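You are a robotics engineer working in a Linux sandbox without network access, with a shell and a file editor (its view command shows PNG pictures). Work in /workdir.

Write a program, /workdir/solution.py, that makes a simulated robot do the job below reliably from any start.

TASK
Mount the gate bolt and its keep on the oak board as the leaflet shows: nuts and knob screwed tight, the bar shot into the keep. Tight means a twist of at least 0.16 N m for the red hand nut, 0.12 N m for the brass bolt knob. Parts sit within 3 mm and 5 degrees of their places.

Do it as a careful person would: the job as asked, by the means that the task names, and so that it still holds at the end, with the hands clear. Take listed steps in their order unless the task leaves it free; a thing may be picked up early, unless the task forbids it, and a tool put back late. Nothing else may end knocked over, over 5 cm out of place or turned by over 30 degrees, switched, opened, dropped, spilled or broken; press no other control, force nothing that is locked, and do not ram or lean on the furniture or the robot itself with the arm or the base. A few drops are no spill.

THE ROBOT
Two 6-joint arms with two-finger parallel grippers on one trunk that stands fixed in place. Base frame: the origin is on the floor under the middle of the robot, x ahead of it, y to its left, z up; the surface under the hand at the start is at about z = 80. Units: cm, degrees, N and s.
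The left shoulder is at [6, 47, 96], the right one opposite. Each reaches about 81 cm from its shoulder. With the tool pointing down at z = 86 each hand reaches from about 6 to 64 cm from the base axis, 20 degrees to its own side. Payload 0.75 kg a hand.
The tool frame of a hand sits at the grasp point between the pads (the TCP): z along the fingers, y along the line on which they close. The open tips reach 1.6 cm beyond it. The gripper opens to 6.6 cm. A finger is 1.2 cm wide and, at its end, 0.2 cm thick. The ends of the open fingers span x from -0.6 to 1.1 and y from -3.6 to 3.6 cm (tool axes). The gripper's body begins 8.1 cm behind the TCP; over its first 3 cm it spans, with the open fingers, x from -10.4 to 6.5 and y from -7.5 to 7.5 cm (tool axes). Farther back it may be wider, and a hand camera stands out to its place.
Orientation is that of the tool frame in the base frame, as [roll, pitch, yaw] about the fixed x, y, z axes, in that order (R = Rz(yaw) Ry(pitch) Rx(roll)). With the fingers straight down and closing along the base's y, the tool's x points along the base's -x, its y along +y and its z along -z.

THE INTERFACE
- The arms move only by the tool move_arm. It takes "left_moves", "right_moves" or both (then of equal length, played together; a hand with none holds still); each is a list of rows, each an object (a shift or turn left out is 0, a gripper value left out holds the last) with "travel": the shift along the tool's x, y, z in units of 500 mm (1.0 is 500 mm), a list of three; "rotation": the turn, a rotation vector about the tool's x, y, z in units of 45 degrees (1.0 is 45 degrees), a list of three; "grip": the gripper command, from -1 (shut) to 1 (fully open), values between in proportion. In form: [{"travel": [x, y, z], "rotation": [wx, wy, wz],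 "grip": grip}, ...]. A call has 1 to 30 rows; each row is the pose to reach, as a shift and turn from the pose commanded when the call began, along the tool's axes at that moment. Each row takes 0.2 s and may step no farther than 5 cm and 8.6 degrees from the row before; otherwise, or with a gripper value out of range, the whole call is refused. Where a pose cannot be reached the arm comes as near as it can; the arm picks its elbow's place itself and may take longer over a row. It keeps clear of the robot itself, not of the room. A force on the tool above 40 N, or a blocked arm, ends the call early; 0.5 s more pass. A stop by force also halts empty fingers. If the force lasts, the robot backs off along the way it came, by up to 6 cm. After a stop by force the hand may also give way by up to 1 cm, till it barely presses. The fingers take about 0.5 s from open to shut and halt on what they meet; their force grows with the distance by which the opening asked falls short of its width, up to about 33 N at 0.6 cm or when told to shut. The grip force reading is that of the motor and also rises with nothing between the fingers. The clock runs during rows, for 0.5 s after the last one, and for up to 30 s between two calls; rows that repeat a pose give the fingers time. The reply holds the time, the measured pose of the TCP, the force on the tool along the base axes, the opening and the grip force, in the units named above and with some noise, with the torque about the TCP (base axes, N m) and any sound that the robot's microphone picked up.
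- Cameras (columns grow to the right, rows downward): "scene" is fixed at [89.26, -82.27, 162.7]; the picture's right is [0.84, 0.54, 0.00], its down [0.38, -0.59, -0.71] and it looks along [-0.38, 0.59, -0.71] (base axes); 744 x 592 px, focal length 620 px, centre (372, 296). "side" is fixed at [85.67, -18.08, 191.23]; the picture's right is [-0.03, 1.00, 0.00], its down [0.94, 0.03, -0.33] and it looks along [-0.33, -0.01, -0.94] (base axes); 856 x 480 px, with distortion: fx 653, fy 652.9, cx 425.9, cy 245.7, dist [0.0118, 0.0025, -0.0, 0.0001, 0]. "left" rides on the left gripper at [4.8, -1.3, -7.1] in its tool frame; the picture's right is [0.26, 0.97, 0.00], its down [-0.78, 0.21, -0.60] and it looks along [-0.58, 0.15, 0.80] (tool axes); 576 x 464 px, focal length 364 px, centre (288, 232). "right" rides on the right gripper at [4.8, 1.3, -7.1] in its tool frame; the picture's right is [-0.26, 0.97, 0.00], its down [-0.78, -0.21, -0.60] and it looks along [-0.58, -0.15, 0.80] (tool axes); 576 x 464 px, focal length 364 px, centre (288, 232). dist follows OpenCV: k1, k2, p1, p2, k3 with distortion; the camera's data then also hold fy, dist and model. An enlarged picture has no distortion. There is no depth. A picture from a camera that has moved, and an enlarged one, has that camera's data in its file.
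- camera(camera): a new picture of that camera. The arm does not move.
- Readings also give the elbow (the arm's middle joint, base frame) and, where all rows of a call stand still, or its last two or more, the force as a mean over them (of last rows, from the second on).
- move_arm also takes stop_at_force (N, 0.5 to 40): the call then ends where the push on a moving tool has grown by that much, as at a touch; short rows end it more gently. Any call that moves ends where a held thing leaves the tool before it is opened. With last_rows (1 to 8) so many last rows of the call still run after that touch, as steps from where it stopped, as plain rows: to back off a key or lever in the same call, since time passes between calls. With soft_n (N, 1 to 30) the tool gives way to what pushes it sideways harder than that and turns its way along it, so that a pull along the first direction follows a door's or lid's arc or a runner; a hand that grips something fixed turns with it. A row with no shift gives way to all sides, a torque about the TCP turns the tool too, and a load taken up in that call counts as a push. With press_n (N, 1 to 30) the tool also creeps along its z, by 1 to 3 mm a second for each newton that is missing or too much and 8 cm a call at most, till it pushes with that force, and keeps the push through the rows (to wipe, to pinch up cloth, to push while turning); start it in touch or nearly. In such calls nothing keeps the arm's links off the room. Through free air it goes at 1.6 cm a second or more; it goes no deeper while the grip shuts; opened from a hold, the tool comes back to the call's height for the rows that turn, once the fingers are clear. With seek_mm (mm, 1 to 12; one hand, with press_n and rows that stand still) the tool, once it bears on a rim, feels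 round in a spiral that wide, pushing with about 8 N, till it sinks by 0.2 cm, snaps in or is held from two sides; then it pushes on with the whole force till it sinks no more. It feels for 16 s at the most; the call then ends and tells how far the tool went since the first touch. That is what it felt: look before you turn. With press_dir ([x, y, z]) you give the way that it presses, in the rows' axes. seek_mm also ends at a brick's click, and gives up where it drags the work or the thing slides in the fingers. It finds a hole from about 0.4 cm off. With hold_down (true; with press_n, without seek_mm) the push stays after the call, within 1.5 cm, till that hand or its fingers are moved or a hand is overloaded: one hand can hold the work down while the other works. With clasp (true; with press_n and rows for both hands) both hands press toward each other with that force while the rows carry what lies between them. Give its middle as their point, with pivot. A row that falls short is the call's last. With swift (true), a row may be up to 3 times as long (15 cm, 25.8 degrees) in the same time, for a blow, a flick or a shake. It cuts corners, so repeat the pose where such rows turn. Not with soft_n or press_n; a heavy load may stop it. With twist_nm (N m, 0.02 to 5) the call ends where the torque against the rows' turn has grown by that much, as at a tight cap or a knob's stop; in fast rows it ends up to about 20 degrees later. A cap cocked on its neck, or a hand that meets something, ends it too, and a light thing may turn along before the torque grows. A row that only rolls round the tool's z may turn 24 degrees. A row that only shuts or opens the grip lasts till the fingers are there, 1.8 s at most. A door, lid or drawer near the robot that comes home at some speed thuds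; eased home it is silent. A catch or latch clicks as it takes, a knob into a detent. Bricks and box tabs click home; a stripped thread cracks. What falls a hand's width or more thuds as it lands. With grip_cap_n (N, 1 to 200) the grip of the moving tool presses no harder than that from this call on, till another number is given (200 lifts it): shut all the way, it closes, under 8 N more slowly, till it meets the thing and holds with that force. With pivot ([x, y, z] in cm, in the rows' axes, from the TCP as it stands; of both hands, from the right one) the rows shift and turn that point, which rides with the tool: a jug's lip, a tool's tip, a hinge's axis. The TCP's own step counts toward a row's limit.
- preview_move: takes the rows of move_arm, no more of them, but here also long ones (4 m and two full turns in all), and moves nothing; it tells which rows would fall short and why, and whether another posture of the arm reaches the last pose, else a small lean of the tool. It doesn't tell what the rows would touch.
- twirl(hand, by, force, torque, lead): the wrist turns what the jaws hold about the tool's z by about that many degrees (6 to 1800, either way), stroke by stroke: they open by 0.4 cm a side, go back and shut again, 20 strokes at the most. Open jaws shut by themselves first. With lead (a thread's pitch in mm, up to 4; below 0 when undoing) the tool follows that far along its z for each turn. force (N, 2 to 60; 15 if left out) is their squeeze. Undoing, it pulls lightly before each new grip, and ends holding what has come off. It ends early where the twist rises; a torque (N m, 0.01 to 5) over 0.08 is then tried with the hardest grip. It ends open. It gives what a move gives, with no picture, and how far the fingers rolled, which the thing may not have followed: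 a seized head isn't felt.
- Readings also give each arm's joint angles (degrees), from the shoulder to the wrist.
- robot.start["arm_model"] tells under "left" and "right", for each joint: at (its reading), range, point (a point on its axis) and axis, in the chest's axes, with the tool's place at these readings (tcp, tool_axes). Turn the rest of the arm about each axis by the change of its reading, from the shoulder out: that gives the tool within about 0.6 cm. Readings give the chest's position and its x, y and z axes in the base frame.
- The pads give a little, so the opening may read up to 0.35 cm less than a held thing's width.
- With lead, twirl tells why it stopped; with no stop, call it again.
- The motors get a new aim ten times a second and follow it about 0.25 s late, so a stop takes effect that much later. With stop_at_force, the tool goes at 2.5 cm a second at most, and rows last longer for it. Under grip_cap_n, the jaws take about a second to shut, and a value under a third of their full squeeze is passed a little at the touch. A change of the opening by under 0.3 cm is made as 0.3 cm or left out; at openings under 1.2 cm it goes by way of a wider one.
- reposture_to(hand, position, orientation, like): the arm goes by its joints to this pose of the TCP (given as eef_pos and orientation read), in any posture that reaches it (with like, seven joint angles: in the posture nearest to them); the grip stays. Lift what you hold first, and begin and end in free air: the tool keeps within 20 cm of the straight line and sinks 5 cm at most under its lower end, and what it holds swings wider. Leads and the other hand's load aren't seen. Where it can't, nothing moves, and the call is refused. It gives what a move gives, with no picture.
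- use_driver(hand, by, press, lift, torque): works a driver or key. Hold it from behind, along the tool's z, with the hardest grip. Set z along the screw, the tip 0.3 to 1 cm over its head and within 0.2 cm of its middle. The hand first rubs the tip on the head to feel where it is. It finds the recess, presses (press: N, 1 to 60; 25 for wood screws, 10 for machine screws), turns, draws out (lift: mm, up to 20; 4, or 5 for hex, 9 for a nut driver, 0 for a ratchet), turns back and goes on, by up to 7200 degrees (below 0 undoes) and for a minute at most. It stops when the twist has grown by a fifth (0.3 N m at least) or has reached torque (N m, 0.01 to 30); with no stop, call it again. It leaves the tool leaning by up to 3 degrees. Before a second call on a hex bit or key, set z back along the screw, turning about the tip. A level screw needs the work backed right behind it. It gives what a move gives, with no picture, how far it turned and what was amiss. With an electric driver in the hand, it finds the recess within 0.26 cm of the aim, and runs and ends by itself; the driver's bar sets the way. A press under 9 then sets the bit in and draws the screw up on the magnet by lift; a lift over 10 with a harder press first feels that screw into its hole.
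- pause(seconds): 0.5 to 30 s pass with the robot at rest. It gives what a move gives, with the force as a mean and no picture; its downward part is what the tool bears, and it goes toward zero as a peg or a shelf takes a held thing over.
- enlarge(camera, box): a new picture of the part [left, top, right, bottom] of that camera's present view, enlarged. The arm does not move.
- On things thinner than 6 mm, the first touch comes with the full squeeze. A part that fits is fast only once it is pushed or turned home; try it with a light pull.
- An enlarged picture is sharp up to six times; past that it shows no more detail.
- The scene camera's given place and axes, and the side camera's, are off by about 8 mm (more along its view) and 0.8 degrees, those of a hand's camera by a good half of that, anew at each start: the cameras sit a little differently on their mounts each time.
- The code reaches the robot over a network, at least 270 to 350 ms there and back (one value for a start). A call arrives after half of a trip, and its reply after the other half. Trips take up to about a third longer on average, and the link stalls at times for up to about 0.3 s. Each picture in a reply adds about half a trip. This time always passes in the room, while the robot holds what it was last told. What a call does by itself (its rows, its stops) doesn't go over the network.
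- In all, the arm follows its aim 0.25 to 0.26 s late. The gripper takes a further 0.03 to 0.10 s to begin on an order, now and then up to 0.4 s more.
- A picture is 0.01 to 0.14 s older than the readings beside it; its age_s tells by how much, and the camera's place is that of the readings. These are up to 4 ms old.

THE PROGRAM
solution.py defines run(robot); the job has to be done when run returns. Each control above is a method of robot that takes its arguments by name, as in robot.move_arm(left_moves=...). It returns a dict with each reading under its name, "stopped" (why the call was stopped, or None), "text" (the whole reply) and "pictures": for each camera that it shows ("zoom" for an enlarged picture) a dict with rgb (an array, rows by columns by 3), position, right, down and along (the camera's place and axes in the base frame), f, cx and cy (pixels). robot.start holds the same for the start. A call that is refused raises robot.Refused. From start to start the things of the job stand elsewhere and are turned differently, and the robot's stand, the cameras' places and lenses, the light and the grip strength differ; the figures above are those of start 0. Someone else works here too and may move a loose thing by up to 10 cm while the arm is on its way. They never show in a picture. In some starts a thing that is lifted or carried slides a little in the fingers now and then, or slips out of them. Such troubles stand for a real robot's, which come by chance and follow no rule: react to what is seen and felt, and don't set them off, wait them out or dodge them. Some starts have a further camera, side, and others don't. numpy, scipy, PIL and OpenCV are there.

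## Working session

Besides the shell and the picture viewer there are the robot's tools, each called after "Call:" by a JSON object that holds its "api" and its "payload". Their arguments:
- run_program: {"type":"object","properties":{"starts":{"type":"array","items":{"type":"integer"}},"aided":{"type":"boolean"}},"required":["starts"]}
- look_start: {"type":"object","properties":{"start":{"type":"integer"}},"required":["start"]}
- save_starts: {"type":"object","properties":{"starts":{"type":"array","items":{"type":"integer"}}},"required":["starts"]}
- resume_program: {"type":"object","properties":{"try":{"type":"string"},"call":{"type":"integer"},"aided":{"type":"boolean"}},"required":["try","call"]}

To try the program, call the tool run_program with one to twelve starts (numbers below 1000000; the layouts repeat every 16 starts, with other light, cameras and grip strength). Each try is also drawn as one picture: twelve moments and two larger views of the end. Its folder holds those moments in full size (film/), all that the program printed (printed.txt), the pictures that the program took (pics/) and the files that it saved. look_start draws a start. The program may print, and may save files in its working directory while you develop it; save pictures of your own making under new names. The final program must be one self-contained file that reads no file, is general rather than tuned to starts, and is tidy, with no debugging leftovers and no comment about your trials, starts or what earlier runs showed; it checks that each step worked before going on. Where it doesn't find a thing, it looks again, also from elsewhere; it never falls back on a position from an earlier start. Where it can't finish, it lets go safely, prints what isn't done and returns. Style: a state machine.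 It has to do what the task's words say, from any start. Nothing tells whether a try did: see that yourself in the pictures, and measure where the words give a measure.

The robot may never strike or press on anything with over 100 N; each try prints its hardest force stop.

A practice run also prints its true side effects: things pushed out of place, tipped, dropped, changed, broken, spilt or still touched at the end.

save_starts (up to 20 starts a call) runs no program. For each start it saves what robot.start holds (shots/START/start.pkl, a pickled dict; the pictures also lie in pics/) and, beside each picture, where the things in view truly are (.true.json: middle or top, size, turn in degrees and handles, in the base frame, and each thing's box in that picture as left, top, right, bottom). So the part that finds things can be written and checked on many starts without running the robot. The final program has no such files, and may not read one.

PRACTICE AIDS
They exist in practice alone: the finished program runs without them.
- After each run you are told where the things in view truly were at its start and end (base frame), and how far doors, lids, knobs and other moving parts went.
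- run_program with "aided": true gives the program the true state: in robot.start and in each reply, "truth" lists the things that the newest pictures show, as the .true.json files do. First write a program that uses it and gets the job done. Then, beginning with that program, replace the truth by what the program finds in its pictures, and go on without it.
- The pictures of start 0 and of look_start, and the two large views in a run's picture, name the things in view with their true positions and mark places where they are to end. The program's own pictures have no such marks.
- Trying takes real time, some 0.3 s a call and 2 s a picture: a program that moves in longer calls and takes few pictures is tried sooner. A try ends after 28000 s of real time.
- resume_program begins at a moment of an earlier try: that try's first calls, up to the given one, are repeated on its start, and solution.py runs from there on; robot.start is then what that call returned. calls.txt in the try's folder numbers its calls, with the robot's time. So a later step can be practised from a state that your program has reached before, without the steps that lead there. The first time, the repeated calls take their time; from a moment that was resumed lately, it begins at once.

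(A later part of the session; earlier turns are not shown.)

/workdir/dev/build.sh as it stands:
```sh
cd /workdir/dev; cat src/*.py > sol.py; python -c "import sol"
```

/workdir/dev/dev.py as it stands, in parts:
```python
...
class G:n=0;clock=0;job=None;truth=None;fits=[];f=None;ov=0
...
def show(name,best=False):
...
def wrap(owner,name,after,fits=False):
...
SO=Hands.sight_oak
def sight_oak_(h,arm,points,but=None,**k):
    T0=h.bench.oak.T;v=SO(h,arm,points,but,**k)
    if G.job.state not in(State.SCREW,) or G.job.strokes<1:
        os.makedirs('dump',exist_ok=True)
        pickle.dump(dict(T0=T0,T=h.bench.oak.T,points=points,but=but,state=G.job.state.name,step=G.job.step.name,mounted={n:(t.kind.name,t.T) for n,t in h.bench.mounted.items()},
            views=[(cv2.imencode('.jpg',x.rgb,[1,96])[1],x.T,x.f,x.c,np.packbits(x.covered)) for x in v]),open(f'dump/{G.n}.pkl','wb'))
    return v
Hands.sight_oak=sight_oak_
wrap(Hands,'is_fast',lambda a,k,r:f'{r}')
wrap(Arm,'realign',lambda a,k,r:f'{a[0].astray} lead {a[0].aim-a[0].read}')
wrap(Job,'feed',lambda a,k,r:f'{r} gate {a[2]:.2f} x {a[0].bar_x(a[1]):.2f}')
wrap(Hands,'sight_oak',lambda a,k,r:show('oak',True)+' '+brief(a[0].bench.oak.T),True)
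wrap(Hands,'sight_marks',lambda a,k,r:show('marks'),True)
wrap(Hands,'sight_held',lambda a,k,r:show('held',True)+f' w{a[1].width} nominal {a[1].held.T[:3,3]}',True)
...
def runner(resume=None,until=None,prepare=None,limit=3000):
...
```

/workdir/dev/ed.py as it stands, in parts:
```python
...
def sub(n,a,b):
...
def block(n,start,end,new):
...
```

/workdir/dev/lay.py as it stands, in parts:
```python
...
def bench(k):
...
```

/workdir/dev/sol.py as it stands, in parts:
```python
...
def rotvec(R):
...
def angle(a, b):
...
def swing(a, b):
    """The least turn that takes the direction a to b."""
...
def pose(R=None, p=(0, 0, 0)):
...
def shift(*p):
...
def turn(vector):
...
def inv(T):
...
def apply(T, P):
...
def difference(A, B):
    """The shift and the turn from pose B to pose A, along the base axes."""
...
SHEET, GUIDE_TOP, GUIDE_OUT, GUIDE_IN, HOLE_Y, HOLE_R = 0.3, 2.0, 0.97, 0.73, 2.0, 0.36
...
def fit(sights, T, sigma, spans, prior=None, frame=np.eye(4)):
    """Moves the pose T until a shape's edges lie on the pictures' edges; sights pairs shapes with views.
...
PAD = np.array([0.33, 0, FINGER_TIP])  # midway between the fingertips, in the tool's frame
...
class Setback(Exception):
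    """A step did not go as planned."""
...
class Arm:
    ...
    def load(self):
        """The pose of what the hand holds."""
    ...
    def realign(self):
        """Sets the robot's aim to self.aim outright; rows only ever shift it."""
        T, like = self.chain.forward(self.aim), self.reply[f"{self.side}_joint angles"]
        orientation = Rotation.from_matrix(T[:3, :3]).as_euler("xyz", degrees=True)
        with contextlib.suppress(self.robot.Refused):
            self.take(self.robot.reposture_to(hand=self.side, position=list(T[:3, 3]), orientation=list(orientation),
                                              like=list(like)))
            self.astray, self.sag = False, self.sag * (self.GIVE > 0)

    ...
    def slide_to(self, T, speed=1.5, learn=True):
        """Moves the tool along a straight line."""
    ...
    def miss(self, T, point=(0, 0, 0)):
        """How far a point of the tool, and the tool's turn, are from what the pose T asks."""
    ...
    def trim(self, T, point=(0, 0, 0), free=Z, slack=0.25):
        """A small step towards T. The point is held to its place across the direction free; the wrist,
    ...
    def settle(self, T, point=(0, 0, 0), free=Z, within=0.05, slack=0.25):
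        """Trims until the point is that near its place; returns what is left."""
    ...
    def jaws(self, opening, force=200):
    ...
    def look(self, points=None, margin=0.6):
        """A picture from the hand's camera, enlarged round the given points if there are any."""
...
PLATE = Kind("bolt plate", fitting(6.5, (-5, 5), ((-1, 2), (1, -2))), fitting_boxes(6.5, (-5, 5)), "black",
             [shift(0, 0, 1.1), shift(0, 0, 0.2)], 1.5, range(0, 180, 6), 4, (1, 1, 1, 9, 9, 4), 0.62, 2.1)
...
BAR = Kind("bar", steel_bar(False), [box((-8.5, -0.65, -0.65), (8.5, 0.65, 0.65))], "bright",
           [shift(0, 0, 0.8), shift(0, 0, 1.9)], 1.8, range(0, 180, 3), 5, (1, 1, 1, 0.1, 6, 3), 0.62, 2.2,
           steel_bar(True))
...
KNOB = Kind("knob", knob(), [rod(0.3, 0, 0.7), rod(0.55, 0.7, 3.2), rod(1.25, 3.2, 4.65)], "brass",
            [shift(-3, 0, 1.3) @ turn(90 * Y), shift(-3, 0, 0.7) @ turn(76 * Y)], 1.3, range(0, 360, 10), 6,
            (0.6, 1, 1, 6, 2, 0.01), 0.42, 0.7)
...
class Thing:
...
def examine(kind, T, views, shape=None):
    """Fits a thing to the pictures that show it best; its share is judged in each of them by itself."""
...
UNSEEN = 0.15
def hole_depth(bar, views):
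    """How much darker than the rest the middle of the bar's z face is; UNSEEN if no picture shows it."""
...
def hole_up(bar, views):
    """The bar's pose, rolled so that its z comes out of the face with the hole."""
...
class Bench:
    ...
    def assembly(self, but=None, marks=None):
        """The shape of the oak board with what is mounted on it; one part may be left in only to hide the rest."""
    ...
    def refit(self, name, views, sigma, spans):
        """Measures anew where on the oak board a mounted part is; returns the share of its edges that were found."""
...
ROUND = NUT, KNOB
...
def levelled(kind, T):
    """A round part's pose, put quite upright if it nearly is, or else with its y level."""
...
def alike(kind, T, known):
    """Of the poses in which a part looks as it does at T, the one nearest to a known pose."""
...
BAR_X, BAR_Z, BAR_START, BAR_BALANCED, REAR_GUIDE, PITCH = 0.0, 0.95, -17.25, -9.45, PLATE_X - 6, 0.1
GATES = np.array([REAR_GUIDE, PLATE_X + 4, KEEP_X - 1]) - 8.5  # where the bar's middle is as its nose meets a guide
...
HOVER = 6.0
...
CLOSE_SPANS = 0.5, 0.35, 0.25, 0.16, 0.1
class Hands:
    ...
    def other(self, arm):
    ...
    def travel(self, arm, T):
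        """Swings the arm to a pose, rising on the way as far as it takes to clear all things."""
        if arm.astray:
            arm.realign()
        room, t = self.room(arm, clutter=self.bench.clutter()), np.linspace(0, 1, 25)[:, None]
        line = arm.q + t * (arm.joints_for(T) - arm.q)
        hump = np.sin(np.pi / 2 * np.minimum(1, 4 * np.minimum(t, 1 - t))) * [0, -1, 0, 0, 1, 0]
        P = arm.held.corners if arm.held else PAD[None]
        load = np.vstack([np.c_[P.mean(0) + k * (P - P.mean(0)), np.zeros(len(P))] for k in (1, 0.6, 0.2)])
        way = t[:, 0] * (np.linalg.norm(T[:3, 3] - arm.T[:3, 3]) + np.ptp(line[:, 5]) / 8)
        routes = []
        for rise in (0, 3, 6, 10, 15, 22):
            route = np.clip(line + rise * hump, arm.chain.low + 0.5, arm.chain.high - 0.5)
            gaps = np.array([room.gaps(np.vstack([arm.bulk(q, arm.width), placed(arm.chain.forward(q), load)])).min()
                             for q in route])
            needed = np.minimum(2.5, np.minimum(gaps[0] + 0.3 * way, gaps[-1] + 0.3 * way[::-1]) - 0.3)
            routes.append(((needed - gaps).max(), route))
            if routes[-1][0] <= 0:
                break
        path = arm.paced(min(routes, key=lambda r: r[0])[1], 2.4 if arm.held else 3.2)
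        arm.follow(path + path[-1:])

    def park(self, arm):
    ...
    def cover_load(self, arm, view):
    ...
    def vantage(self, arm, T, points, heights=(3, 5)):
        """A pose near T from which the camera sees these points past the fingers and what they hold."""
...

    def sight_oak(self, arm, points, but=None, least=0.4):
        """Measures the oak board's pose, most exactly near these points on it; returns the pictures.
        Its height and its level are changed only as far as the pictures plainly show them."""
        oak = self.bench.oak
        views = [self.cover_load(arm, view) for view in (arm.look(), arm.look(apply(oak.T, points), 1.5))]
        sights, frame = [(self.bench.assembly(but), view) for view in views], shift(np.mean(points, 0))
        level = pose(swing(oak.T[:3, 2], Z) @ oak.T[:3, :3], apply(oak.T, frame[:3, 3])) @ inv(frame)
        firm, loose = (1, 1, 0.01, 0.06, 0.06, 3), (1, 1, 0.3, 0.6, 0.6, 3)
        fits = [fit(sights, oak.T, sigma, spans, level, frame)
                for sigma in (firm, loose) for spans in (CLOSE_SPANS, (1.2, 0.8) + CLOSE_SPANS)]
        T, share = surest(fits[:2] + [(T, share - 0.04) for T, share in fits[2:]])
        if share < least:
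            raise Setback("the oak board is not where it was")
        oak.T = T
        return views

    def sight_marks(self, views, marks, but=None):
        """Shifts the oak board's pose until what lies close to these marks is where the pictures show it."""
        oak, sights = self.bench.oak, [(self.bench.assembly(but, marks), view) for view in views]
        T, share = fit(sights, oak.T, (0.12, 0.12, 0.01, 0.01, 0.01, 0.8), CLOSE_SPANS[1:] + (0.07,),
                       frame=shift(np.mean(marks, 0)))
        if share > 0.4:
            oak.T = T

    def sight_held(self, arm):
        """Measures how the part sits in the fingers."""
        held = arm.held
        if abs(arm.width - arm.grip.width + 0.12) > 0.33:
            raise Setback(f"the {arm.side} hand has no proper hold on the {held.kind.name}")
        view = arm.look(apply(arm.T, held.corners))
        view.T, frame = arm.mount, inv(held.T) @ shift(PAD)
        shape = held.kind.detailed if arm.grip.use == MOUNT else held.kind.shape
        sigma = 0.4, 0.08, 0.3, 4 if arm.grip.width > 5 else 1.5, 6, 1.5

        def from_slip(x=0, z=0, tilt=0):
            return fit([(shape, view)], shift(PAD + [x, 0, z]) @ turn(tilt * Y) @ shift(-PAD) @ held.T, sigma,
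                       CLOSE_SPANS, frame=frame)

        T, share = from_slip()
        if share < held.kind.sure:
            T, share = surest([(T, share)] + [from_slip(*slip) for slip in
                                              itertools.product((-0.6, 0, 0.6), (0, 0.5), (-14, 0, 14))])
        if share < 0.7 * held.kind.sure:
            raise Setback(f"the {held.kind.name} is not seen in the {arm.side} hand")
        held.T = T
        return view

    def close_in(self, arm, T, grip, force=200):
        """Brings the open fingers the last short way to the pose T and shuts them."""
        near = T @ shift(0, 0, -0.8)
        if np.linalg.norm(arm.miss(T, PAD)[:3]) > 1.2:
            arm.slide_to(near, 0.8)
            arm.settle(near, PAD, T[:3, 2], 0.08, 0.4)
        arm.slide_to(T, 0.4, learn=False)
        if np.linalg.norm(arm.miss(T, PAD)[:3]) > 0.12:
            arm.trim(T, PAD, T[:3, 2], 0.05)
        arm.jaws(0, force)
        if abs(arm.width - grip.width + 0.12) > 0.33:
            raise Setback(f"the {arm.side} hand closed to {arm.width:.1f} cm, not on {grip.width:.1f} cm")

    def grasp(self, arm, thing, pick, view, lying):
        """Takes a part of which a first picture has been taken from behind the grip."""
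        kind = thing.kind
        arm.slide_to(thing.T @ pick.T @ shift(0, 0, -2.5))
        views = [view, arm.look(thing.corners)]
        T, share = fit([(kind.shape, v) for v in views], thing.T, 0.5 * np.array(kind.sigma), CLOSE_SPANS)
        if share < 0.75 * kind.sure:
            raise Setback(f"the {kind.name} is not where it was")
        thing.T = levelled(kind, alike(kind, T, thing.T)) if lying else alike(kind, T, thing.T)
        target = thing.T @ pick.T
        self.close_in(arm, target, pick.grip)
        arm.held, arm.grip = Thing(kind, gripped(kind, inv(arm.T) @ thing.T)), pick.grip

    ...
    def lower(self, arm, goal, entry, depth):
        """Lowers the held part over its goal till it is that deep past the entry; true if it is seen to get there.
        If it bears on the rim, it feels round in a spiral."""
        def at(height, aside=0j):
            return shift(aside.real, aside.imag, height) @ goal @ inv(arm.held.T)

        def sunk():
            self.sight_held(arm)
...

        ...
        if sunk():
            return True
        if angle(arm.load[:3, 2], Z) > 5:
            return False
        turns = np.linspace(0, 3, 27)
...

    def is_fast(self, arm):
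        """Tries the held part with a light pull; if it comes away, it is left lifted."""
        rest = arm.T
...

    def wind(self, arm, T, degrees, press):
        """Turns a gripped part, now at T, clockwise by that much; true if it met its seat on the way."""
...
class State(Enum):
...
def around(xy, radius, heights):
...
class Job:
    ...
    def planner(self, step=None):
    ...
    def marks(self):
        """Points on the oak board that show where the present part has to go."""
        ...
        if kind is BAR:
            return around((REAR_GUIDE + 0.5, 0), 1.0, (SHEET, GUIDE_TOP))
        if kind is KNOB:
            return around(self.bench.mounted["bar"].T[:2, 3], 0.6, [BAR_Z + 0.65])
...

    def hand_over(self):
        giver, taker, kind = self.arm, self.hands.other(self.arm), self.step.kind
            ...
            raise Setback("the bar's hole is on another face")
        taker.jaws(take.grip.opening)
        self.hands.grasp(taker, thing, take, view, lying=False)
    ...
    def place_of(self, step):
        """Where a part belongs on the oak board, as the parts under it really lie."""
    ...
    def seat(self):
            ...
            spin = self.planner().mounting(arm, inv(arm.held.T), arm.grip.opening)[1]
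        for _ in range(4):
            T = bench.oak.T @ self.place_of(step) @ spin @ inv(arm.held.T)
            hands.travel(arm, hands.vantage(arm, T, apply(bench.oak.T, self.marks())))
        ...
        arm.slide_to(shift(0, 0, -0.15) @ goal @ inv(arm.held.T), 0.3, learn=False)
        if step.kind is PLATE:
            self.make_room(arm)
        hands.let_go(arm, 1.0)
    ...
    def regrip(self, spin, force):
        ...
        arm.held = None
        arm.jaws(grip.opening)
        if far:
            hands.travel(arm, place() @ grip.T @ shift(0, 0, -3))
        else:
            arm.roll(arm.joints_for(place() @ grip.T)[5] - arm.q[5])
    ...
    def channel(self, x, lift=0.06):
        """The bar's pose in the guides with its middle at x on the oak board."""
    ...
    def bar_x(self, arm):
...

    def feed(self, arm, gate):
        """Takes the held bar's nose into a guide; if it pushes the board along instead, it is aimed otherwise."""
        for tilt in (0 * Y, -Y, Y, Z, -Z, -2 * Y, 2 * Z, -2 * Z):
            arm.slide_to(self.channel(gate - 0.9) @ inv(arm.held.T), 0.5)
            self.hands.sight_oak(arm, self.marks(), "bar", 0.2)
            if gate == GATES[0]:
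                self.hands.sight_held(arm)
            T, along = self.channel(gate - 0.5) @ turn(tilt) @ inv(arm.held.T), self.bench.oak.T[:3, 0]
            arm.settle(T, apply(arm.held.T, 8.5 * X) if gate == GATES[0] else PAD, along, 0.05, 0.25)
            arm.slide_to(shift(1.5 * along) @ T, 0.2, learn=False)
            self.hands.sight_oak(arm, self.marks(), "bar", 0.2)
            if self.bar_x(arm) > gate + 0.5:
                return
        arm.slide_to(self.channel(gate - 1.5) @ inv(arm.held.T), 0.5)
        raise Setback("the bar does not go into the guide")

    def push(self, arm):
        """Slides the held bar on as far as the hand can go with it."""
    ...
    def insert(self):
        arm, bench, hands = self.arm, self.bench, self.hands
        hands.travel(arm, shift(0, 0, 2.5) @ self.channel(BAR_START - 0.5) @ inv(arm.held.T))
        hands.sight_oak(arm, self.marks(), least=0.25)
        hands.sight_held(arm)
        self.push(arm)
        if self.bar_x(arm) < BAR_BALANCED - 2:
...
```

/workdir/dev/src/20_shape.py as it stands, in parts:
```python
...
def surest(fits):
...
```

View /tmp/a.png

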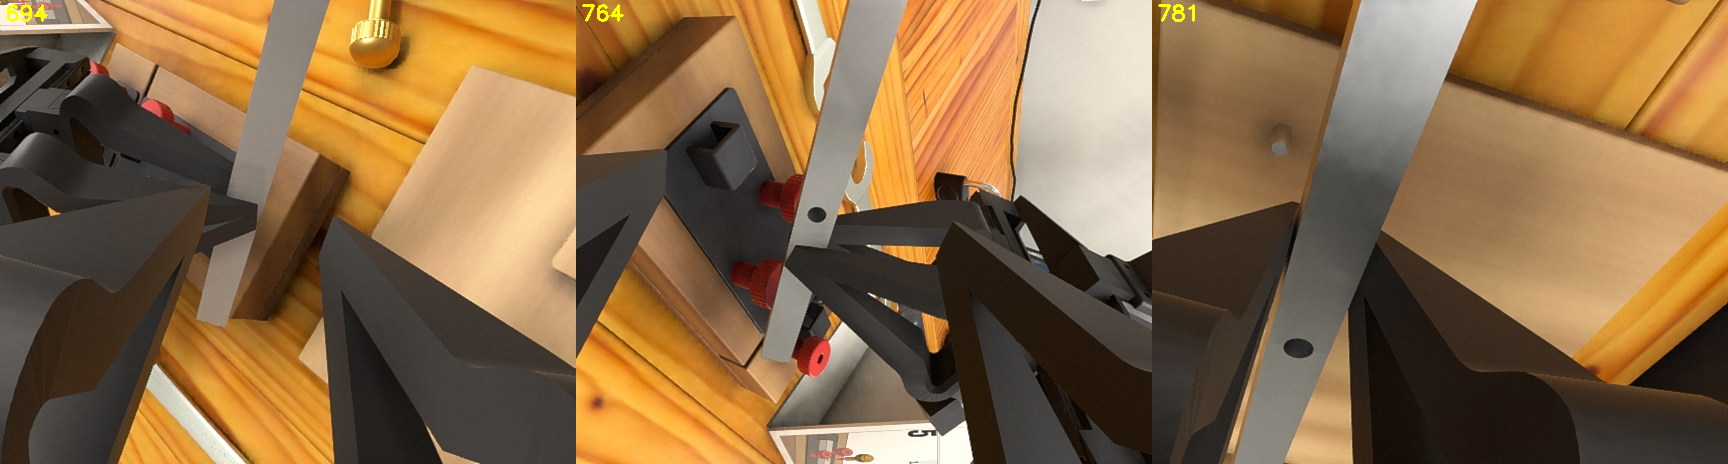

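```bash
cd /workdir; grep -n "travel left" runs/030_start39/trace.txt | head -11 | cut -c1-70; grep "camera" runs/030_start39/calls.txt | head -16 | cut -d' ' -f1 | tr '\n' ' '; cat dev/dump.py
```

```text
3:[2 7s] travel left to [ 15.  30. 113.] lean 0 miss [ 0.13 -0.07 -0.0
12:[24 40s] travel left to [ 17.  24. 112.] lean 0 miss [-0.12 -0.    
13:[26 44s] travel left to [ 18.   4. 111.] lean 0 miss [-0.45  0.17  
14:[28 47s] travel left to [ 31.   2. 107.] lean 0 miss [-0.3  -0.    
15:[36 56s] travel left to [ 30.  12. 107.] lean 0 miss [ 0.08 -0.05 -
16:[38 60s] travel left to [ 40.   8. 105.] lean 12 miss [-0.07 -0.25 
17:[40 63s] travel left to [ 42.  22. 110.] lean 8 miss [ 0.38 -0.09 -
18:[42 66s] travel left to [ 30.  18. 111.] lean 0 miss [-0.03  0.09  
19:[44 69s] travel left to [ 40.  35. 110.] lean 8 miss [-0.07 -0.22 -
20:[46 72s] travel left to [ 26.  36. 112.] lean 0 miss [ 0.16  0.12 -
21:[48 75s] travel left to [ 15.  30. 113.] lean 0 miss [-0.04  0.   -
4 6 9 11 13 14 16 18 20 22 25 27 30 32 34 35 import sys,pickle,glob;sys.path.insert(0,'/workdir/dev')
from sol import *
from viz import overlay,label
np.set_printoptions(precision=2,suppress=True,linewidth=200)
KINDS={k.name:k for k in (PLATE,KEEP,NUT,BAR,KNOB)}
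def undump(f):
    d=pickle.load(open(f,'rb'));V=[]
    for jpg,T,f_,c,cov in d['views']:
        rgb=cv2.imdecode(jpg,1);v=View(dict(rgb=rgb,right=T[:3,0],down=T[:3,1],along=T[:3,2],position=T[:3,3],f=f_,cx=c[0]+.5,cy=c[1]+.5))
        v.covered=np.unpackbits(cov)[:rgb.shape[0]*rgb.shape[1]].reshape(rgb.shape[:2])>0;V.append(v)
    B=Bench();B.oak=Thing(OAK,d['T']);B.mounted={n:Thing(KINDS[k],T) for n,(k,T) in d['mounted'].items()}
    return d,B,V
```

```bash
cd /workdir; python dev/pic.py 030_start39 25 27 41 43 45 47
```

```text
235 235
```

View /tmp/a.png

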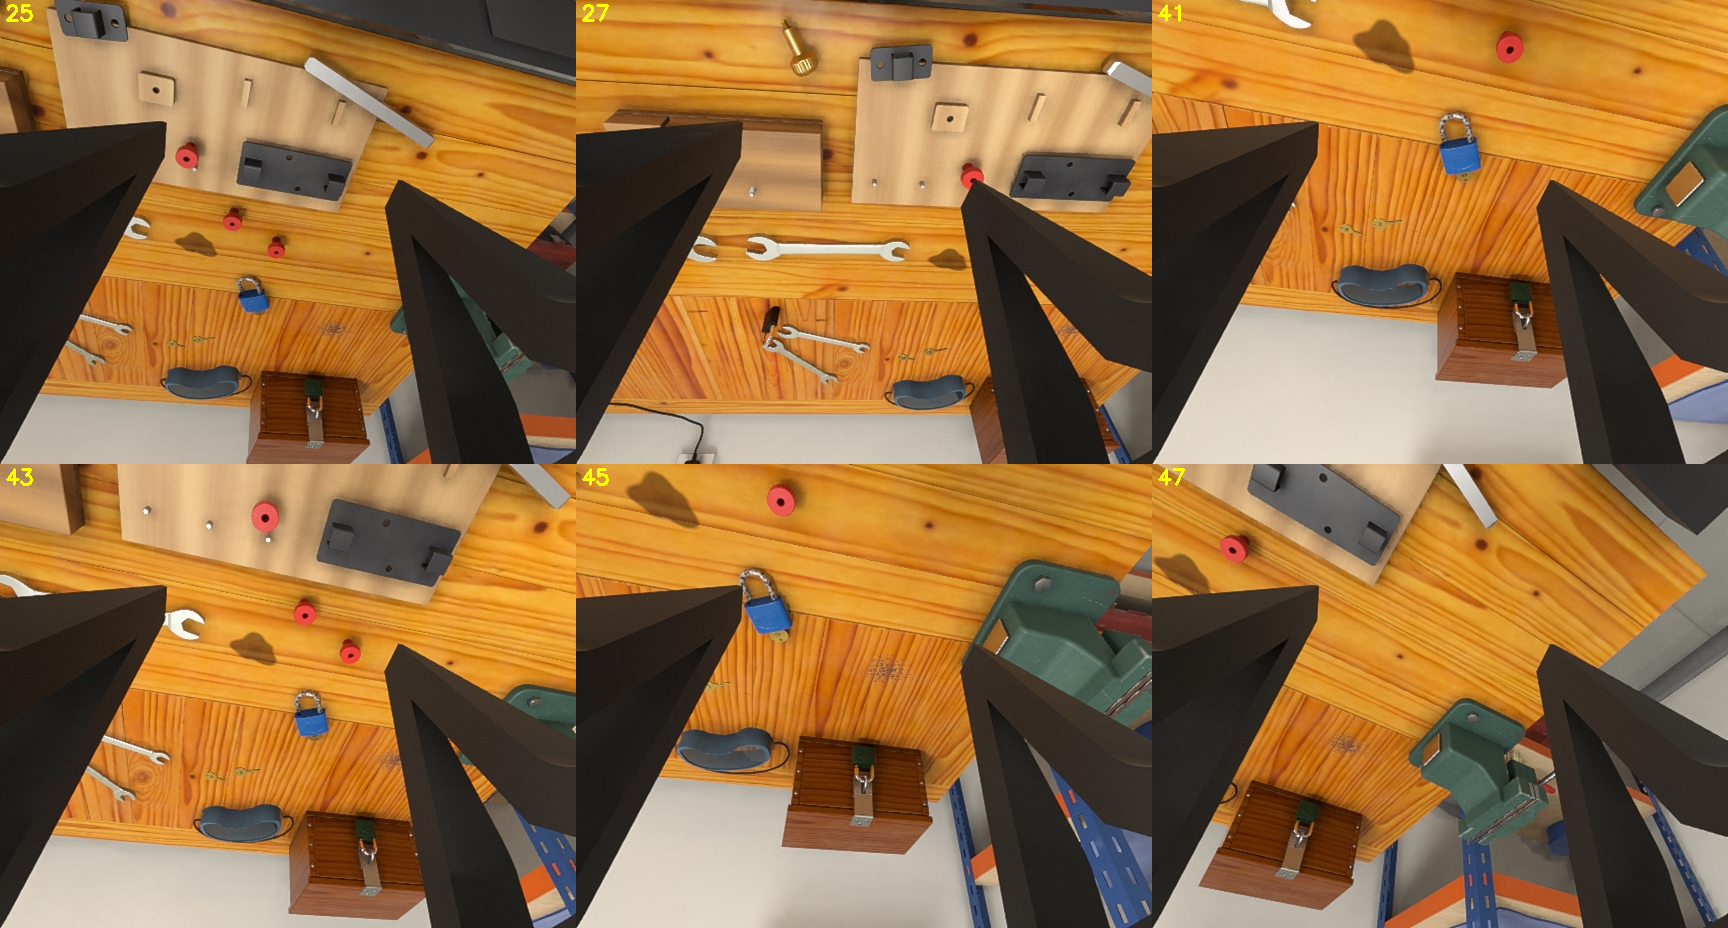

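```bash
cd /workdir; python dev/ed.py <<'E'
sub(30,'''        """Sets the robot's aim to self.aim outright; rows only ever shift it."""
''','''        """Sets the robot's aim to self.aim outright, if it may have strayed; rows only ever shift it."""
        if not self.astray:
            return
''')
sub(70,'''        if arm.astray:
            arm.realign()
''','''        arm.realign()
''')
sub(70,'''    def sight_oak(self, arm, points, but=None, least=0.4):''','''    def glance(self, arm, points):
        """The hand's whole view, and an enlarged one of these points on the oak board."""
        return [self.cover_load(arm, view) for view in (arm.look(), arm.look(apply(self.bench.oak.T, points), 1.5))]

    def sight_oak(self, arm, points, but=None, least=0.4):''')
sub(70,'''        oak = self.bench.oak
        views = [self.cover_load(arm, view) for view in (arm.look(), arm.look(apply(oak.T, points), 1.5))]
''','''        oak, views = self.bench.oak, self.glance(arm, points)
''')
block(70,'    def sight_marks(','    def sight_held(','''    def sight_marks(self, views, marks, but=None):
        """Shifts the oak board's pose a little, until it is where the pictures show it: as a whole, and then
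        what lies close to these marks."""
        oak, sigma, frame = self.bench.oak, (0.12, 0.12, 0.01, 0.01, 0.01, 0.8), shift(np.mean(marks, 0))
        for near in (None, marks):
            sights = [(self.bench.assembly(but, near), view) for view in views]
            T, share = fit(sights, oak.T, sigma, CLOSE_SPANS[1:] + (0.07,), frame=frame)
            if share > 0.4:
                oak.T = T

''')
sub(70,'''            arm.trim(T, PAD, T[:3, 2], 0.05)
        arm.jaws(0, force)''','''            arm.trim(T, PAD, T[:3, 2], 0.05)
        if np.linalg.norm(arm.miss(T, PAD)[:3]) > 0.4:
            arm.settle(T, PAD, T[:3, 2], 0.2)
        arm.jaws(0, force)''')
sub(70,'''        if angle(arm.load[:3, 2], Z) > 5:
            return False''','''        if angle(arm.load[:3, 2], Z) > (5 if arm.held.kind in ROUND else 12):
            return False''')
block(70,'    def is_fast(','    def wind(','''    def is_fast(self, arm, marks):
        """Tries the held part with a light pull. The oak board may come up with it, so the pictures have to tell."""
        self.sight_marks(self.glance(arm, marks), marks)
        rest, oak, frame = arm.T, self.bench.oak.T, shift(np.mean(marks, 0))
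        arm.slide_to(shift(0, 0, 0.9) @ rest, 0.25, learn=False)
        sights = [(self.bench.assembly(), self.cover_load(arm, arm.look(apply(oak, marks), 1.5)))]
        T, _ = surest([fit(sights, T, (0.06, 0.06, 0.2, 0.5, 0.5, 0.5), CLOSE_SPANS[2:], frame=frame)
                       for T in (oak, arm.T @ inv(rest) @ oak)])
        fast = (arm.T - rest)[2, 3] - ((T - oak) @ frame)[2, 3] < 0.35
        if fast:
            arm.slide_to(rest, 0.3, learn=False)
        return fast

    def is_down(self, arm, goal):
        """Presses the held part lightly onto its goal; true if it is seen to get there."""
        arm.slide_to(shift(0, 0, -0.15) @ goal @ inv(arm.held.T), 0.3, learn=False)
        self.sight_held(arm)
        return arm.load[2, 3] - goal[2, 3] < 0.6

''')
block(80,'        for _ in range(4):\n            T = bench.oak.T @ self.place_of','        if step.kind is PLATE:\n            self.make_room','''        for aside in (0 * X, 0 * X, 0.15 * X, -0.15 * X, 0.15 * Y, -0.15 * Y):
            T = bench.oak.T @ self.place_of(step) @ spin @ inv(arm.held.T)
            hands.travel(arm, hands.vantage(arm, T, apply(bench.oak.T, self.marks())))
            views = hands.sight_oak(arm, self.marks())
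            if step.kind is KNOB:
                bench.refit("bar", views, (0.3, 0.05, 0.01, 0.01, 0.01, 0.2), CLOSE_SPANS)
            hands.sight_marks(views, self.marks())
            arm.slide_to(bench.oak.T @ self.place_of(step) @ shift(0, 0, step.entry + 0.8) @ spin @ inv(arm.held.T))
            hands.sight_held(arm)
            hands.sight_marks(hands.glance(arm, self.marks()), self.marks())
            goal = bench.oak.T @ self.place_of(step) @ shift(aside) @ spin
            sunk = hands.lower(arm, goal, step.entry, step.entry - step.thread if step.thread else 0.5)
            if step.thread and angle(arm.load[:3, 2], Z) < 5:
                T = pose(swing(arm.load[:3, 2], Z) @ arm.load[:3, :3], arm.load[:3, 3])
                hands.wind(arm, T, first - last - 8, 0.25 if sunk else 0.45)
            if hands.is_fast(arm, self.marks()) if step.thread else sunk and hands.is_down(arm, goal):
                break
            arm.slide_to(shift(0, 0, goal[2, 3] + step.entry + 1 - arm.load[2, 3]) @ arm.T, 0.5, learn=False)
        else:
            raise Setback(f"the {step.kind.name} does not go on")
        if step.thread:
            bench.mounted[step.name] = Thing(step.kind, self.place_of(step) @ shift(0, 0, step.thread - PITCH))
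            arm.held = None
            return State.SCREW
''')
sub(80,'''        arm.jaws(grip.opening)
        if far:
''','''        arm.jaws(grip.opening)
        arm.realign()
        if far:
''')
sub(80,'''        thing.T = levelled(kind, alike(kind, T, thing.T))
        change =''','''        thing.T = levelled(kind, alike(kind, T, thing.T))
        if kind is BAR and hole_depth(thing.T, [view]) < UNSEEN:
            thing.T = hole_up(thing.T, [view])
        change =''')
block(80,'    def hand_over(self):','        taker.jaws(take.grip.opening)','''    def offer(self, giver, taker):
        """Holds the part out to the other hand, which looks at it; returns it, the way to take it and the picture."""
        kind = self.step.kind
        _, meeting = self.planner().meeting(giver, inv(giver.held.T), giver.grip.opening)
        if not meeting:
            raise Setback("the hands cannot meet")
        place, take = meeting
        self.hands.park(taker)
        self.hands.travel(giver, place @ inv(giver.held.T))
        self.hands.sight_held(giver)
        thing = Thing(kind, giver.load)
        self.hands.travel(taker, thing.T @ take.T @ shift(0, 0, -HOVER))
        view = taker.look(thing.corners, 2.0)
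        T, share = examine(kind, thing.T, [view])
        if share < 0.7 * kind.sure:
            raise Setback(f"the {kind.name} is not seen in the other hand")
        thing.T = alike(kind, T, thing.T)
        return thing, take, view

    def hand_over(self):
        giver, taker, kind = self.arm, self.hands.other(self.arm), self.step.kind
        faces = [giver.held.T @ turn(roll * X) for roll in ((0, 180, 90, -90) if kind is BAR else (0,))]
        for giver.held.T in [T for T in faces if kind is not BAR or T[2, 2] > -0.5]:
            thing, take, view = self.offer(giver, taker)
            if kind is not BAR or hole_depth(thing.T, [view]) >= UNSEEN:
                break
        else:
            raise Setback("the bar's hole is not seen")
''')
sub(80,'''        arm, bench, hands = self.arm, self.bench, self.hands
        hands.travel(arm, shift(0, 0, 2.5)''','''        arm, bench, hands = self.arm, self.bench, self.hands
        arm.held.T = alike(BAR, arm.held.T, inv(arm.grip.T))
        hands.travel(arm, shift(0, 0, 2.5)''')
sub('dev/dev.py','''wrap(Arm,'realign',lambda a,k,r:f'{a[0].astray} lead {a[0].aim-a[0].read}')
''','''wrap(Hands,'is_down',lambda a,k,r:f'{r} {difference(a[1].load,a[2])}')
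''')
sub('dev/dev.py','''wrap(Hands,'is_fast',lambda a,k,r:f'{r}')''','''wrap(Hands,'is_fast',lambda a,k,r:f'{r} '+show('fast',True)+f' z {a[1].T[2,3]:.2f}',True)''')
sub('dev/dev.py','''lambda a,k,r:show('marks'),True)''','''lambda a,k,r:' | '.join(f'{f[1][1]:.2f} {(inv(f[2])@f[1][0]@shift(np.mean(a[2],0)))[:2,3]-np.mean(a[2],0)[:2]} {rotvec((inv(f[2])@f[1][0])[:3,:3])[2]:.2f}' for f in G.fits)+show('marks',True)[:0],True)''')
E
cat > solution.py <<'E'
import sys;sys.path.insert(0,'/workdir/dev')
from dev import *
run=runner(resume=('030_start32',525),until=lambda job:job.setbacks>=1, limit=2600)
E
ls runs/030_start32/snap | tr '\n' ' '
```

```text
edited
101.pkl.gz 103.pkl.gz 115.pkl.gz 122.pkl.gz 139.pkl.gz 152.pkl.gz 154.pkl.gz 164.pkl.gz 226.pkl.gz 253.pkl.gz 267.pkl.gz 281.pkl.gz 288.pkl.gz 300.pkl.gz 369.pkl.gz 379.pkl.gz 394.pkl.gz 401.pkl.gz 416.pkl.gz 48.pkl.gz 513.pkl.gz 525.pkl.gz 540.pkl.gz 550.pkl.gz 591.pkl.gz 601.pkl.gz 62.pkl.gz 69.pkl.gz 85.pkl.gz 
```

```bash
cd /workdir; sed -i 's/,525)/,540)/' solution.py; cat solution.py
```

```text
import sys;sys.path.insert(0,'/workdir/dev')
from dev import *
run=runner(resume=('030_start32',540),until=lambda job:job.setbacks>=1, limit=2600)
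```

Call:
{"api": "resume_program", "payload": {"try": "030_start32", "call": 540}}

```text
start 32: the program ran to its end; ended at 1185 s after 0 calls; force stops 0; side effects: gb bolt is still touched; picture: runs/031_start32/film.png
truly, at the start (base frame, cm): bolt plate middle [40.2, 26.5, 82.7], turned -90.0 degrees; bolt keep middle [30.4, 26.0, 81.9], turned 18.0 degrees; square steel bar middle [50.3, 22.1, 80.6], turned -74.0 degrees; red hand nut middle [32.4, 15.9, 82.3], turned 136.0 degrees; red hand nut middle [37.8, -1.9, 81.4], turned -179.0 degrees; red hand nut middle [43.6, 11.9, 82.3], turned 64.0 degrees; brass bolt knob middle [50.4, 9.4, 81.2], turned 22.0 degrees; oak sample board middle [40.0, -15.0, 82.4], turned -90.0 degrees; gate bolt parts board middle [37.2, 17.5, 80.9], turned -90.0 degrees; twenty-two millimetre spanner middle [53.8, -3.9, 80.4], turned -88.0 degrees; blue padlock shackle middle [62.5, 22.5, 80.6], slid to 0.95 (shut 0.0, open 0.9); blue padlock middle [66.3, 24.2, 80.9], turned -65.0 degrees; small padlock shackle middle [69.6, -13.2, 85.2], slid to 0.8 (shut 0.0, open 0.8); twenty-four millimetre spanner middle [54.6, -31.5, 80.5], turned 91.0 degrees; blue padlock key middle [68.2, 25.1, 80.9], turned -65.0 degrees; small padlock middle [69.6, -13.2, 81.6], turned 145.0 degrees
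truly, at the end (base frame, cm): bolt plate middle [39.6, -13.7, 84.6], turned 91.0 degrees; bolt keep middle [39.7, -22.3, 84.6], turned -90.0 degrees; square steel bar middle [50.6, 22.0, 83.5], turned -75.0 degrees; red hand nut middle [37.7, -22.4, 85.3], turned -93.0 degrees; red hand nut middle [41.6, -12.7, 85.3], turned 66.0 degrees; red hand nut middle [37.6, -14.7, 85.3], turned -92.0 degrees; brass bolt knob middle [50.4, 9.4, 81.2], turned 22.0 degrees; blue padlock shackle middle [62.5, 22.5, 80.6], slid to 0.95 (shut 0.0, open 0.9); gate bolt parts board middle [37.2, 17.5, 80.9], turned -90.0 degrees; blue padlock middle [66.3, 24.2, 80.9], turned -65.0 degrees; blue padlock key middle [68.2, 25.1, 80.9], turned -65.0 degrees; twenty-two millimetre spanner middle [53.8, -3.9, 80.4], turned -88.0 degrees; big padlock key middle [81.0, 16.9, 80.1], turned 20.0 degrees; small padlock key middle [83.9, 11.8, 80.1], turned -20.0 degrees; seventeen millimetre spanner middle [77.1, -4.3, 80.3], turned -109.0 degrees; gate bolt leaflet middle [37.7, -52.7, 93.3], turned -93.0 degrees
truly, parts that move: blue padlock shackle slides from 0 (shut) to 9 (open) mm: 9.5 at the start, 9.5 to 9.5 on the way, 9.5 at the end; small padlock shackle slides from 0 (shut) to 8 (open) mm: 8 at the start, 8 to 8 on the way, 8 at the end; big padlock shackle slides from 0 (shut) to 11 (open) mm: 10.5 at the start, 10.5 to 10.5 on the way, 10.5 at the end; vice jaw slides from 0 (shut) to 80 (open) mm: -0 at the start, -0 to -0 on the way, -0 at the end
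end 0s todo 2
```

```bash
cd /workdir; cat > solution.py <<'E'
import sys;sys.path.insert(0,'/workdir/dev')
from dev import *
def prep(job,R):job.state=State.INSERT;job.setbacks=0
run=runner(resume=('030_start32',540),until=lambda job:job.setbacks>=1, prepare=prep,limit=2600)
E
```

```text
(no output)
```

Call:
{"api": "resume_program", "payload": {"try": "030_start32", "call": 540}}

```text
start 32: the program ran to its end; ended at 1195 s after 6 calls; force stops 0; side effects: gb bolt is still touched; picture: runs/032_start32/film.png
truly, at the start (base frame, cm): bolt plate middle [40.2, 26.5, 82.7], turned -90.0 degrees; bolt keep middle [30.4, 26.0, 81.9], turned 18.0 degrees; square steel bar middle [50.3, 22.1, 80.6], turned -74.0 degrees; red hand nut middle [32.4, 15.9, 82.3], turned 136.0 degrees; red hand nut middle [37.8, -1.9, 81.4], turned -179.0 degrees; red hand nut middle [43.6, 11.9, 82.3], turned 64.0 degrees; brass bolt knob middle [50.4, 9.4, 81.2], turned 22.0 degrees; oak sample board middle [40.0, -15.0, 82.4], turned -90.0 degrees; gate bolt parts board middle [37.2, 17.5, 80.9], turned -90.0 degrees; twenty-two millimetre spanner middle [53.8, -3.9, 80.4], turned -88.0 degrees; blue padlock shackle middle [62.5, 22.5, 80.6], slid to 0.95 (shut 0.0, open 0.9); blue padlock middle [66.3, 24.2, 80.9], turned -65.0 degrees; small padlock shackle middle [69.6, -13.2, 85.2], slid to 0.8 (shut 0.0, open 0.8); twenty-four millimetre spanner middle [54.6, -31.5, 80.5], turned 91.0 degrees; blue padlock key middle [68.2, 25.1, 80.9], turned -65.0 degrees; small padlock middle [69.6, -13.2, 81.6], turned 145.0 degrees
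truly, at the end (base frame, cm): bolt plate middle [39.6, -13.7, 84.6], turned 91.0 degrees; bolt keep middle [39.7, -22.4, 84.6], turned -90.0 degrees; square steel bar middle [39.8, 1.3, 84.0], turned -90.0 degrees; red hand nut middle [37.7, -22.4, 85.3], turned -93.0 degrees; red hand nut middle [41.6, -12.7, 85.3], turned 66.0 degrees; red hand nut middle [37.6, -14.7, 85.3], turned -92.0 degrees; brass bolt knob middle [50.4, 9.4, 81.2], turned 22.0 degrees; gate bolt parts board middle [37.2, 17.5, 80.9], turned -90.0 degrees; twenty-two millimetre spanner middle [53.8, -3.9, 80.4], turned -88.0 degrees; oak sample board middle [39.6, -15.7, 82.4], turned -89.0 degrees; blue padlock shackle middle [62.5, 22.5, 80.6], slid to 0.95 (shut 0.0, open 0.9); small padlock shackle middle [69.6, -13.2, 85.2], slid to 0.8 (shut 0.0, open 0.8); small padlock middle [69.6, -13.2, 81.6], turned 145.0 degrees; blue padlock middle [66.3, 24.2, 80.9], turned -65.0 degrees; blue padlock key middle [68.2, 25.1, 80.9], turned -65.0 degrees; twenty-four millimetre spanner middle [54.6, -31.5, 80.5], turned 91.0 degrees
truly, parts that move: blue padlock shackle slides from 0 (shut) to 9 (open) mm: 9.5 at the start, 9.5 to 9.5 on the way, 9.5 at the end; small padlock shackle slides from 0 (shut) to 8 (open) mm: 8 at the start, 8 to 8 on the way, 8 at the end
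self.state.name.lower())()
                 ~~~~~~~~~~~~~~~~~~~~~~~~~~~~~~~~~~~~~~^^
  File "/workdir/dev/sol.py", line 2107, in insert
    self.push(arm)
    ~~~~~~~~~^^^^^
  File "/workdir/dev/sol.py", line 2097, in push
    self.feed(arm, gate)
    ~~~~~~~~~^^^^^^^^^^^
  File "/workdir/dev/dev.py", line 65, in g
    try:r=f(*a,**k);return r
          ~^^^^^^^^
  File "/workdir/dev/sol.py", line 2078, in feed
    self.hands.sight_oak(arm, self.marks(), "bar", 0.2)
    ~~~~~~~~~~~~~~~~~~~~^^^^^^^^^^^^^^^^^^^^^^^^^^^^^^^
  File "/workdir/dev/dev.py", line 65, in g
    try:r=f(*a,**k);return r
          ~^^^^^^^^
TypeError: sight_oak_() takes from 3 to 4 positional arguments but 5 were given

end 1195s todo 2
```

```bash
cd /workdir; cat > dev/tr.sh <<'E'
#!/bin/bash
# tr.sh RUN [from] [to] : the trace without the survey's travels
grep -v "travel .* to \[ *[0-9.]* *-\?[0-9.]* 1[01][0-9]" /workdir/runs/$1/trace.txt | awk -v a=${2:-0} -v b=${3:-99999} '/^\[[0-9]/{n=substr($1,2)+0} n>=a&&n<=b' | sed 's/ [0-9]*s\]/]/;s/  */ /g;s/\[ /[/g' | cut -c1-${W:-170}
E
chmod +x dev/tr.sh; dev/tr.sh 032_start32
```

```text
[540] ===== INSERT bar cpu 0
[542] travel left to [39.67 4.16 88.1 ] lean 22 miss [0.21 -0.17 0.86] q [47. 33. 81. 17. 52. -50.]
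[544] sight_oak share 0.70 d[0.8 -0.2 -0.58] [2.04 0.22 -1.62] [40.13 -16.04 82.81] z[-0.04 -0. 1. ] yaw-89.8
[545] sight_held share 0.81 d[-0. -0. 0.01] [-0.01 -0.42 -0.02] w1.26 nominal [-1.1 0.01 1.72]
[546] sight_oak [40.13 -16.04 82.81] z[-0.04 -0. 1. ] yaw-89.8
[546] feed FAIL gate -16.50 x -17.71
[546] Traceback (most recent call last):
 File "/workdir/dev/dev.py", line 129, in run
 job.advance()
 ~~~~~~~~~~~^^
 File "/workdir/dev/sol.py", line 1820, in advance
 self.state = getattr(self, self.state.name.lower())()
 ~~~~~~~~~~~~~~~~~~~~~~~~~~~~~~~~~~~~~~^^
 File "/workdir/dev/sol.py", line 2107, in insert
 self.push(arm)
 ~~~~~~~~~^^^^^
 File "/workdir/dev/sol.py", line 2097, in push
 self.feed(arm, gate)
 ~~~~~~~~~^^^^^^^^^^^
 File "/workdir/dev/dev.py", line 65, in g
 try:r=f(*a,**k);return r
 ~^^^^^^^^
 File "/workdir/dev/sol.py", line 2078, in feed
 self.hands.sight_oak(arm, self.marks(), "bar", 0.2)
 ~~~~~~~~~~~~~~~~~~~~^^^^^^^^^^^^^^^^^^^^^^^^^^^^^^^
 File "/workdir/dev/dev.py", line 65, in g
 try:r=f(*a,**k);return r
 ~^^^^^^^^
TypeError: sight_oak_() takes from 3 to 4 positional arguments but 5 were given
```

```bash
cd /workdir; sed -i 's/def sight_oak_(h,arm,points,but=None,\*\*k):/def sight_oak_(h,arm,points,but=None,*a,**k):/; s/v=SO(h,arm,points,but,\*\*k)/v=SO(h,arm,points,but,*a,**k)/' dev/dev.py; python dev/ov.py 032_start32 540 550
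```

```text
(no output)
```

View /tmp/a.png

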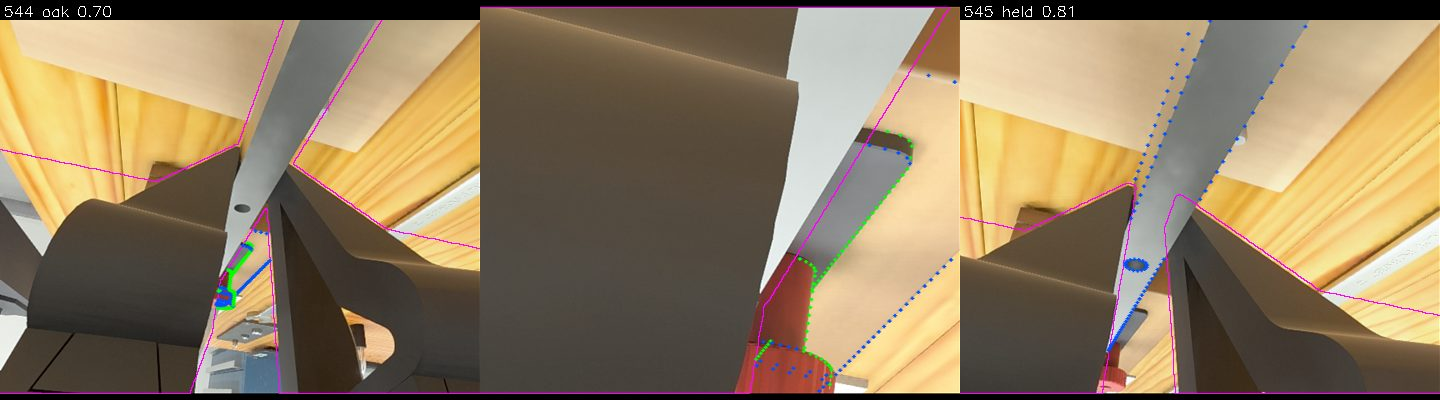

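```bash
cd /workdir; python dev/ed.py <<'E'
block(70,'    def is_fast(','    def is_down(','''    def sight_move(self, arm, marks, move, but=None):
        """How much of a move that the hand has just made the oak board has gone along with."""
        oak, frame = self.bench.oak.T, shift(np.mean(marks, 0))
        sights = [(self.bench.assembly(but), view) for view in self.glance(arm, marks)]
        sigma = np.r_[0.05 + 0.2 * np.abs(move @ oak[:3, :3]), 0.3, 0.3, 0.5]
        T, _ = surest([fit(sights, shift(part * move) @ oak, sigma, CLOSE_SPANS[2:], frame=frame)
                       for part in (0, 0.35, 0.7)])
        return ((T - oak) @ frame)[:3, 3]

    def is_fast(self, arm, marks):
        """Tries the held part with a light pull. The oak board may come up with it, so the pictures have to tell."""
        self.sight_marks(self.glance(arm, marks), marks)
        rest = arm.T
        arm.slide_to(shift(0, 0, 0.9) @ rest, 0.25, learn=False)
        rise = (arm.T - rest)[:3, 3]
        fast = (rise - self.sight_move(arm, marks, rise))[2] < 0.35
        if fast:
            arm.slide_to(rest, 0.3, learn=False)
        return fast

''')
block(80,'    def feed(','    def push(','''    def feed(self, arm, gate):
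        """Takes the held bar's nose into a guide; if it pushes the board along instead, it is aimed otherwise."""
        hands, oak, mouth = self.hands, self.bench.oak, around((gate + 9, 0), 1.0, (SHEET, GUIDE_TOP))
        for tilt in (0 * Y, -Y, Y, Z, -Z, -2 * Y, 2 * Y):
            arm.slide_to(self.channel(gate - 0.8) @ inv(arm.held.T), 0.5, learn=gate == GATES[0])
            hands.sight_held(arm)
            hands.sight_marks(hands.glance(arm, mouth), mouth, "bar")
            T, along = self.channel(gate - 0.5) @ turn(1.6 * tilt) @ inv(arm.held.T), oak.T[:3, 0]
            arm.settle(T, apply(arm.held.T, 8.5 * X) if gate == GATES[0] else PAD, along, 0.05, 0.25)
            arm.slide_to(shift(1.5 * along) @ T, 0.2, learn=False)
            oak.T = shift(hands.sight_move(arm, mouth, along, "bar") * [1, 1, 0]) @ oak.T
            if self.bar_x(arm) > gate + 0.5:
                return
        arm.slide_to(self.channel(gate - 1.5) @ inv(arm.held.T), 0.5)
        raise Setback("the bar does not go into the guide")

''')
sub(80,'''        hands.travel(arm, shift(0, 0, 2.5) @ self.channel(BAR_START - 0.5) @ inv(arm.held.T))
        hands.sight_oak(arm, self.marks(), least=0.25)
        hands.sight_held(arm)
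''','''        T = self.channel(BAR_BALANCED - 1) @ inv(arm.held.T)
        hands.travel(arm, hands.vantage(arm, T, apply(bench.oak.T, self.marks()), (4.5, 6)))
        hands.sight_oak(arm, self.marks())
        arm.slide_to(shift(0, 0, 3.5) @ self.channel(BAR_START - 0.8) @ inv(arm.held.T))
        hands.sight_held(arm)
        arm.slide_to(self.channel(BAR_START - 0.8) @ inv(arm.held.T), 0.8)
''')
sub(80,'''            return around((REAR_GUIDE + 0.5, 0), 1.0, (SHEET, GUIDE_TOP))
''','''            return np.vstack([around((REAR_GUIDE + 0.5, 0), 1.0, (SHEET, GUIDE_TOP)), around((REAR_GUIDE + 1, 0), 3, [0])])
''')
sub(70,'def sight_oak(self, arm, points, but=None, least=0.4):','def sight_oak(self, arm, points, but=None):')
sub(70,'if share < least:','if share < 0.4:')
sub('dev/dev.py','''wrap(Hands,'is_fast',lambda a,k,r:f'{r} '+show('fast',True)+f' z {a[1].T[2,3]:.2f}',True)''','''wrap(Hands,'is_fast',lambda a,k,r:f'{r}')
wrap(Hands,'sight_move',lambda a,k,r:f'{r} of {a[3]} shares {[round(float(f[1][1]),2) for f in G.fits]}'+show('move',True)[:0],True)''')
E
```

```text
edited
```

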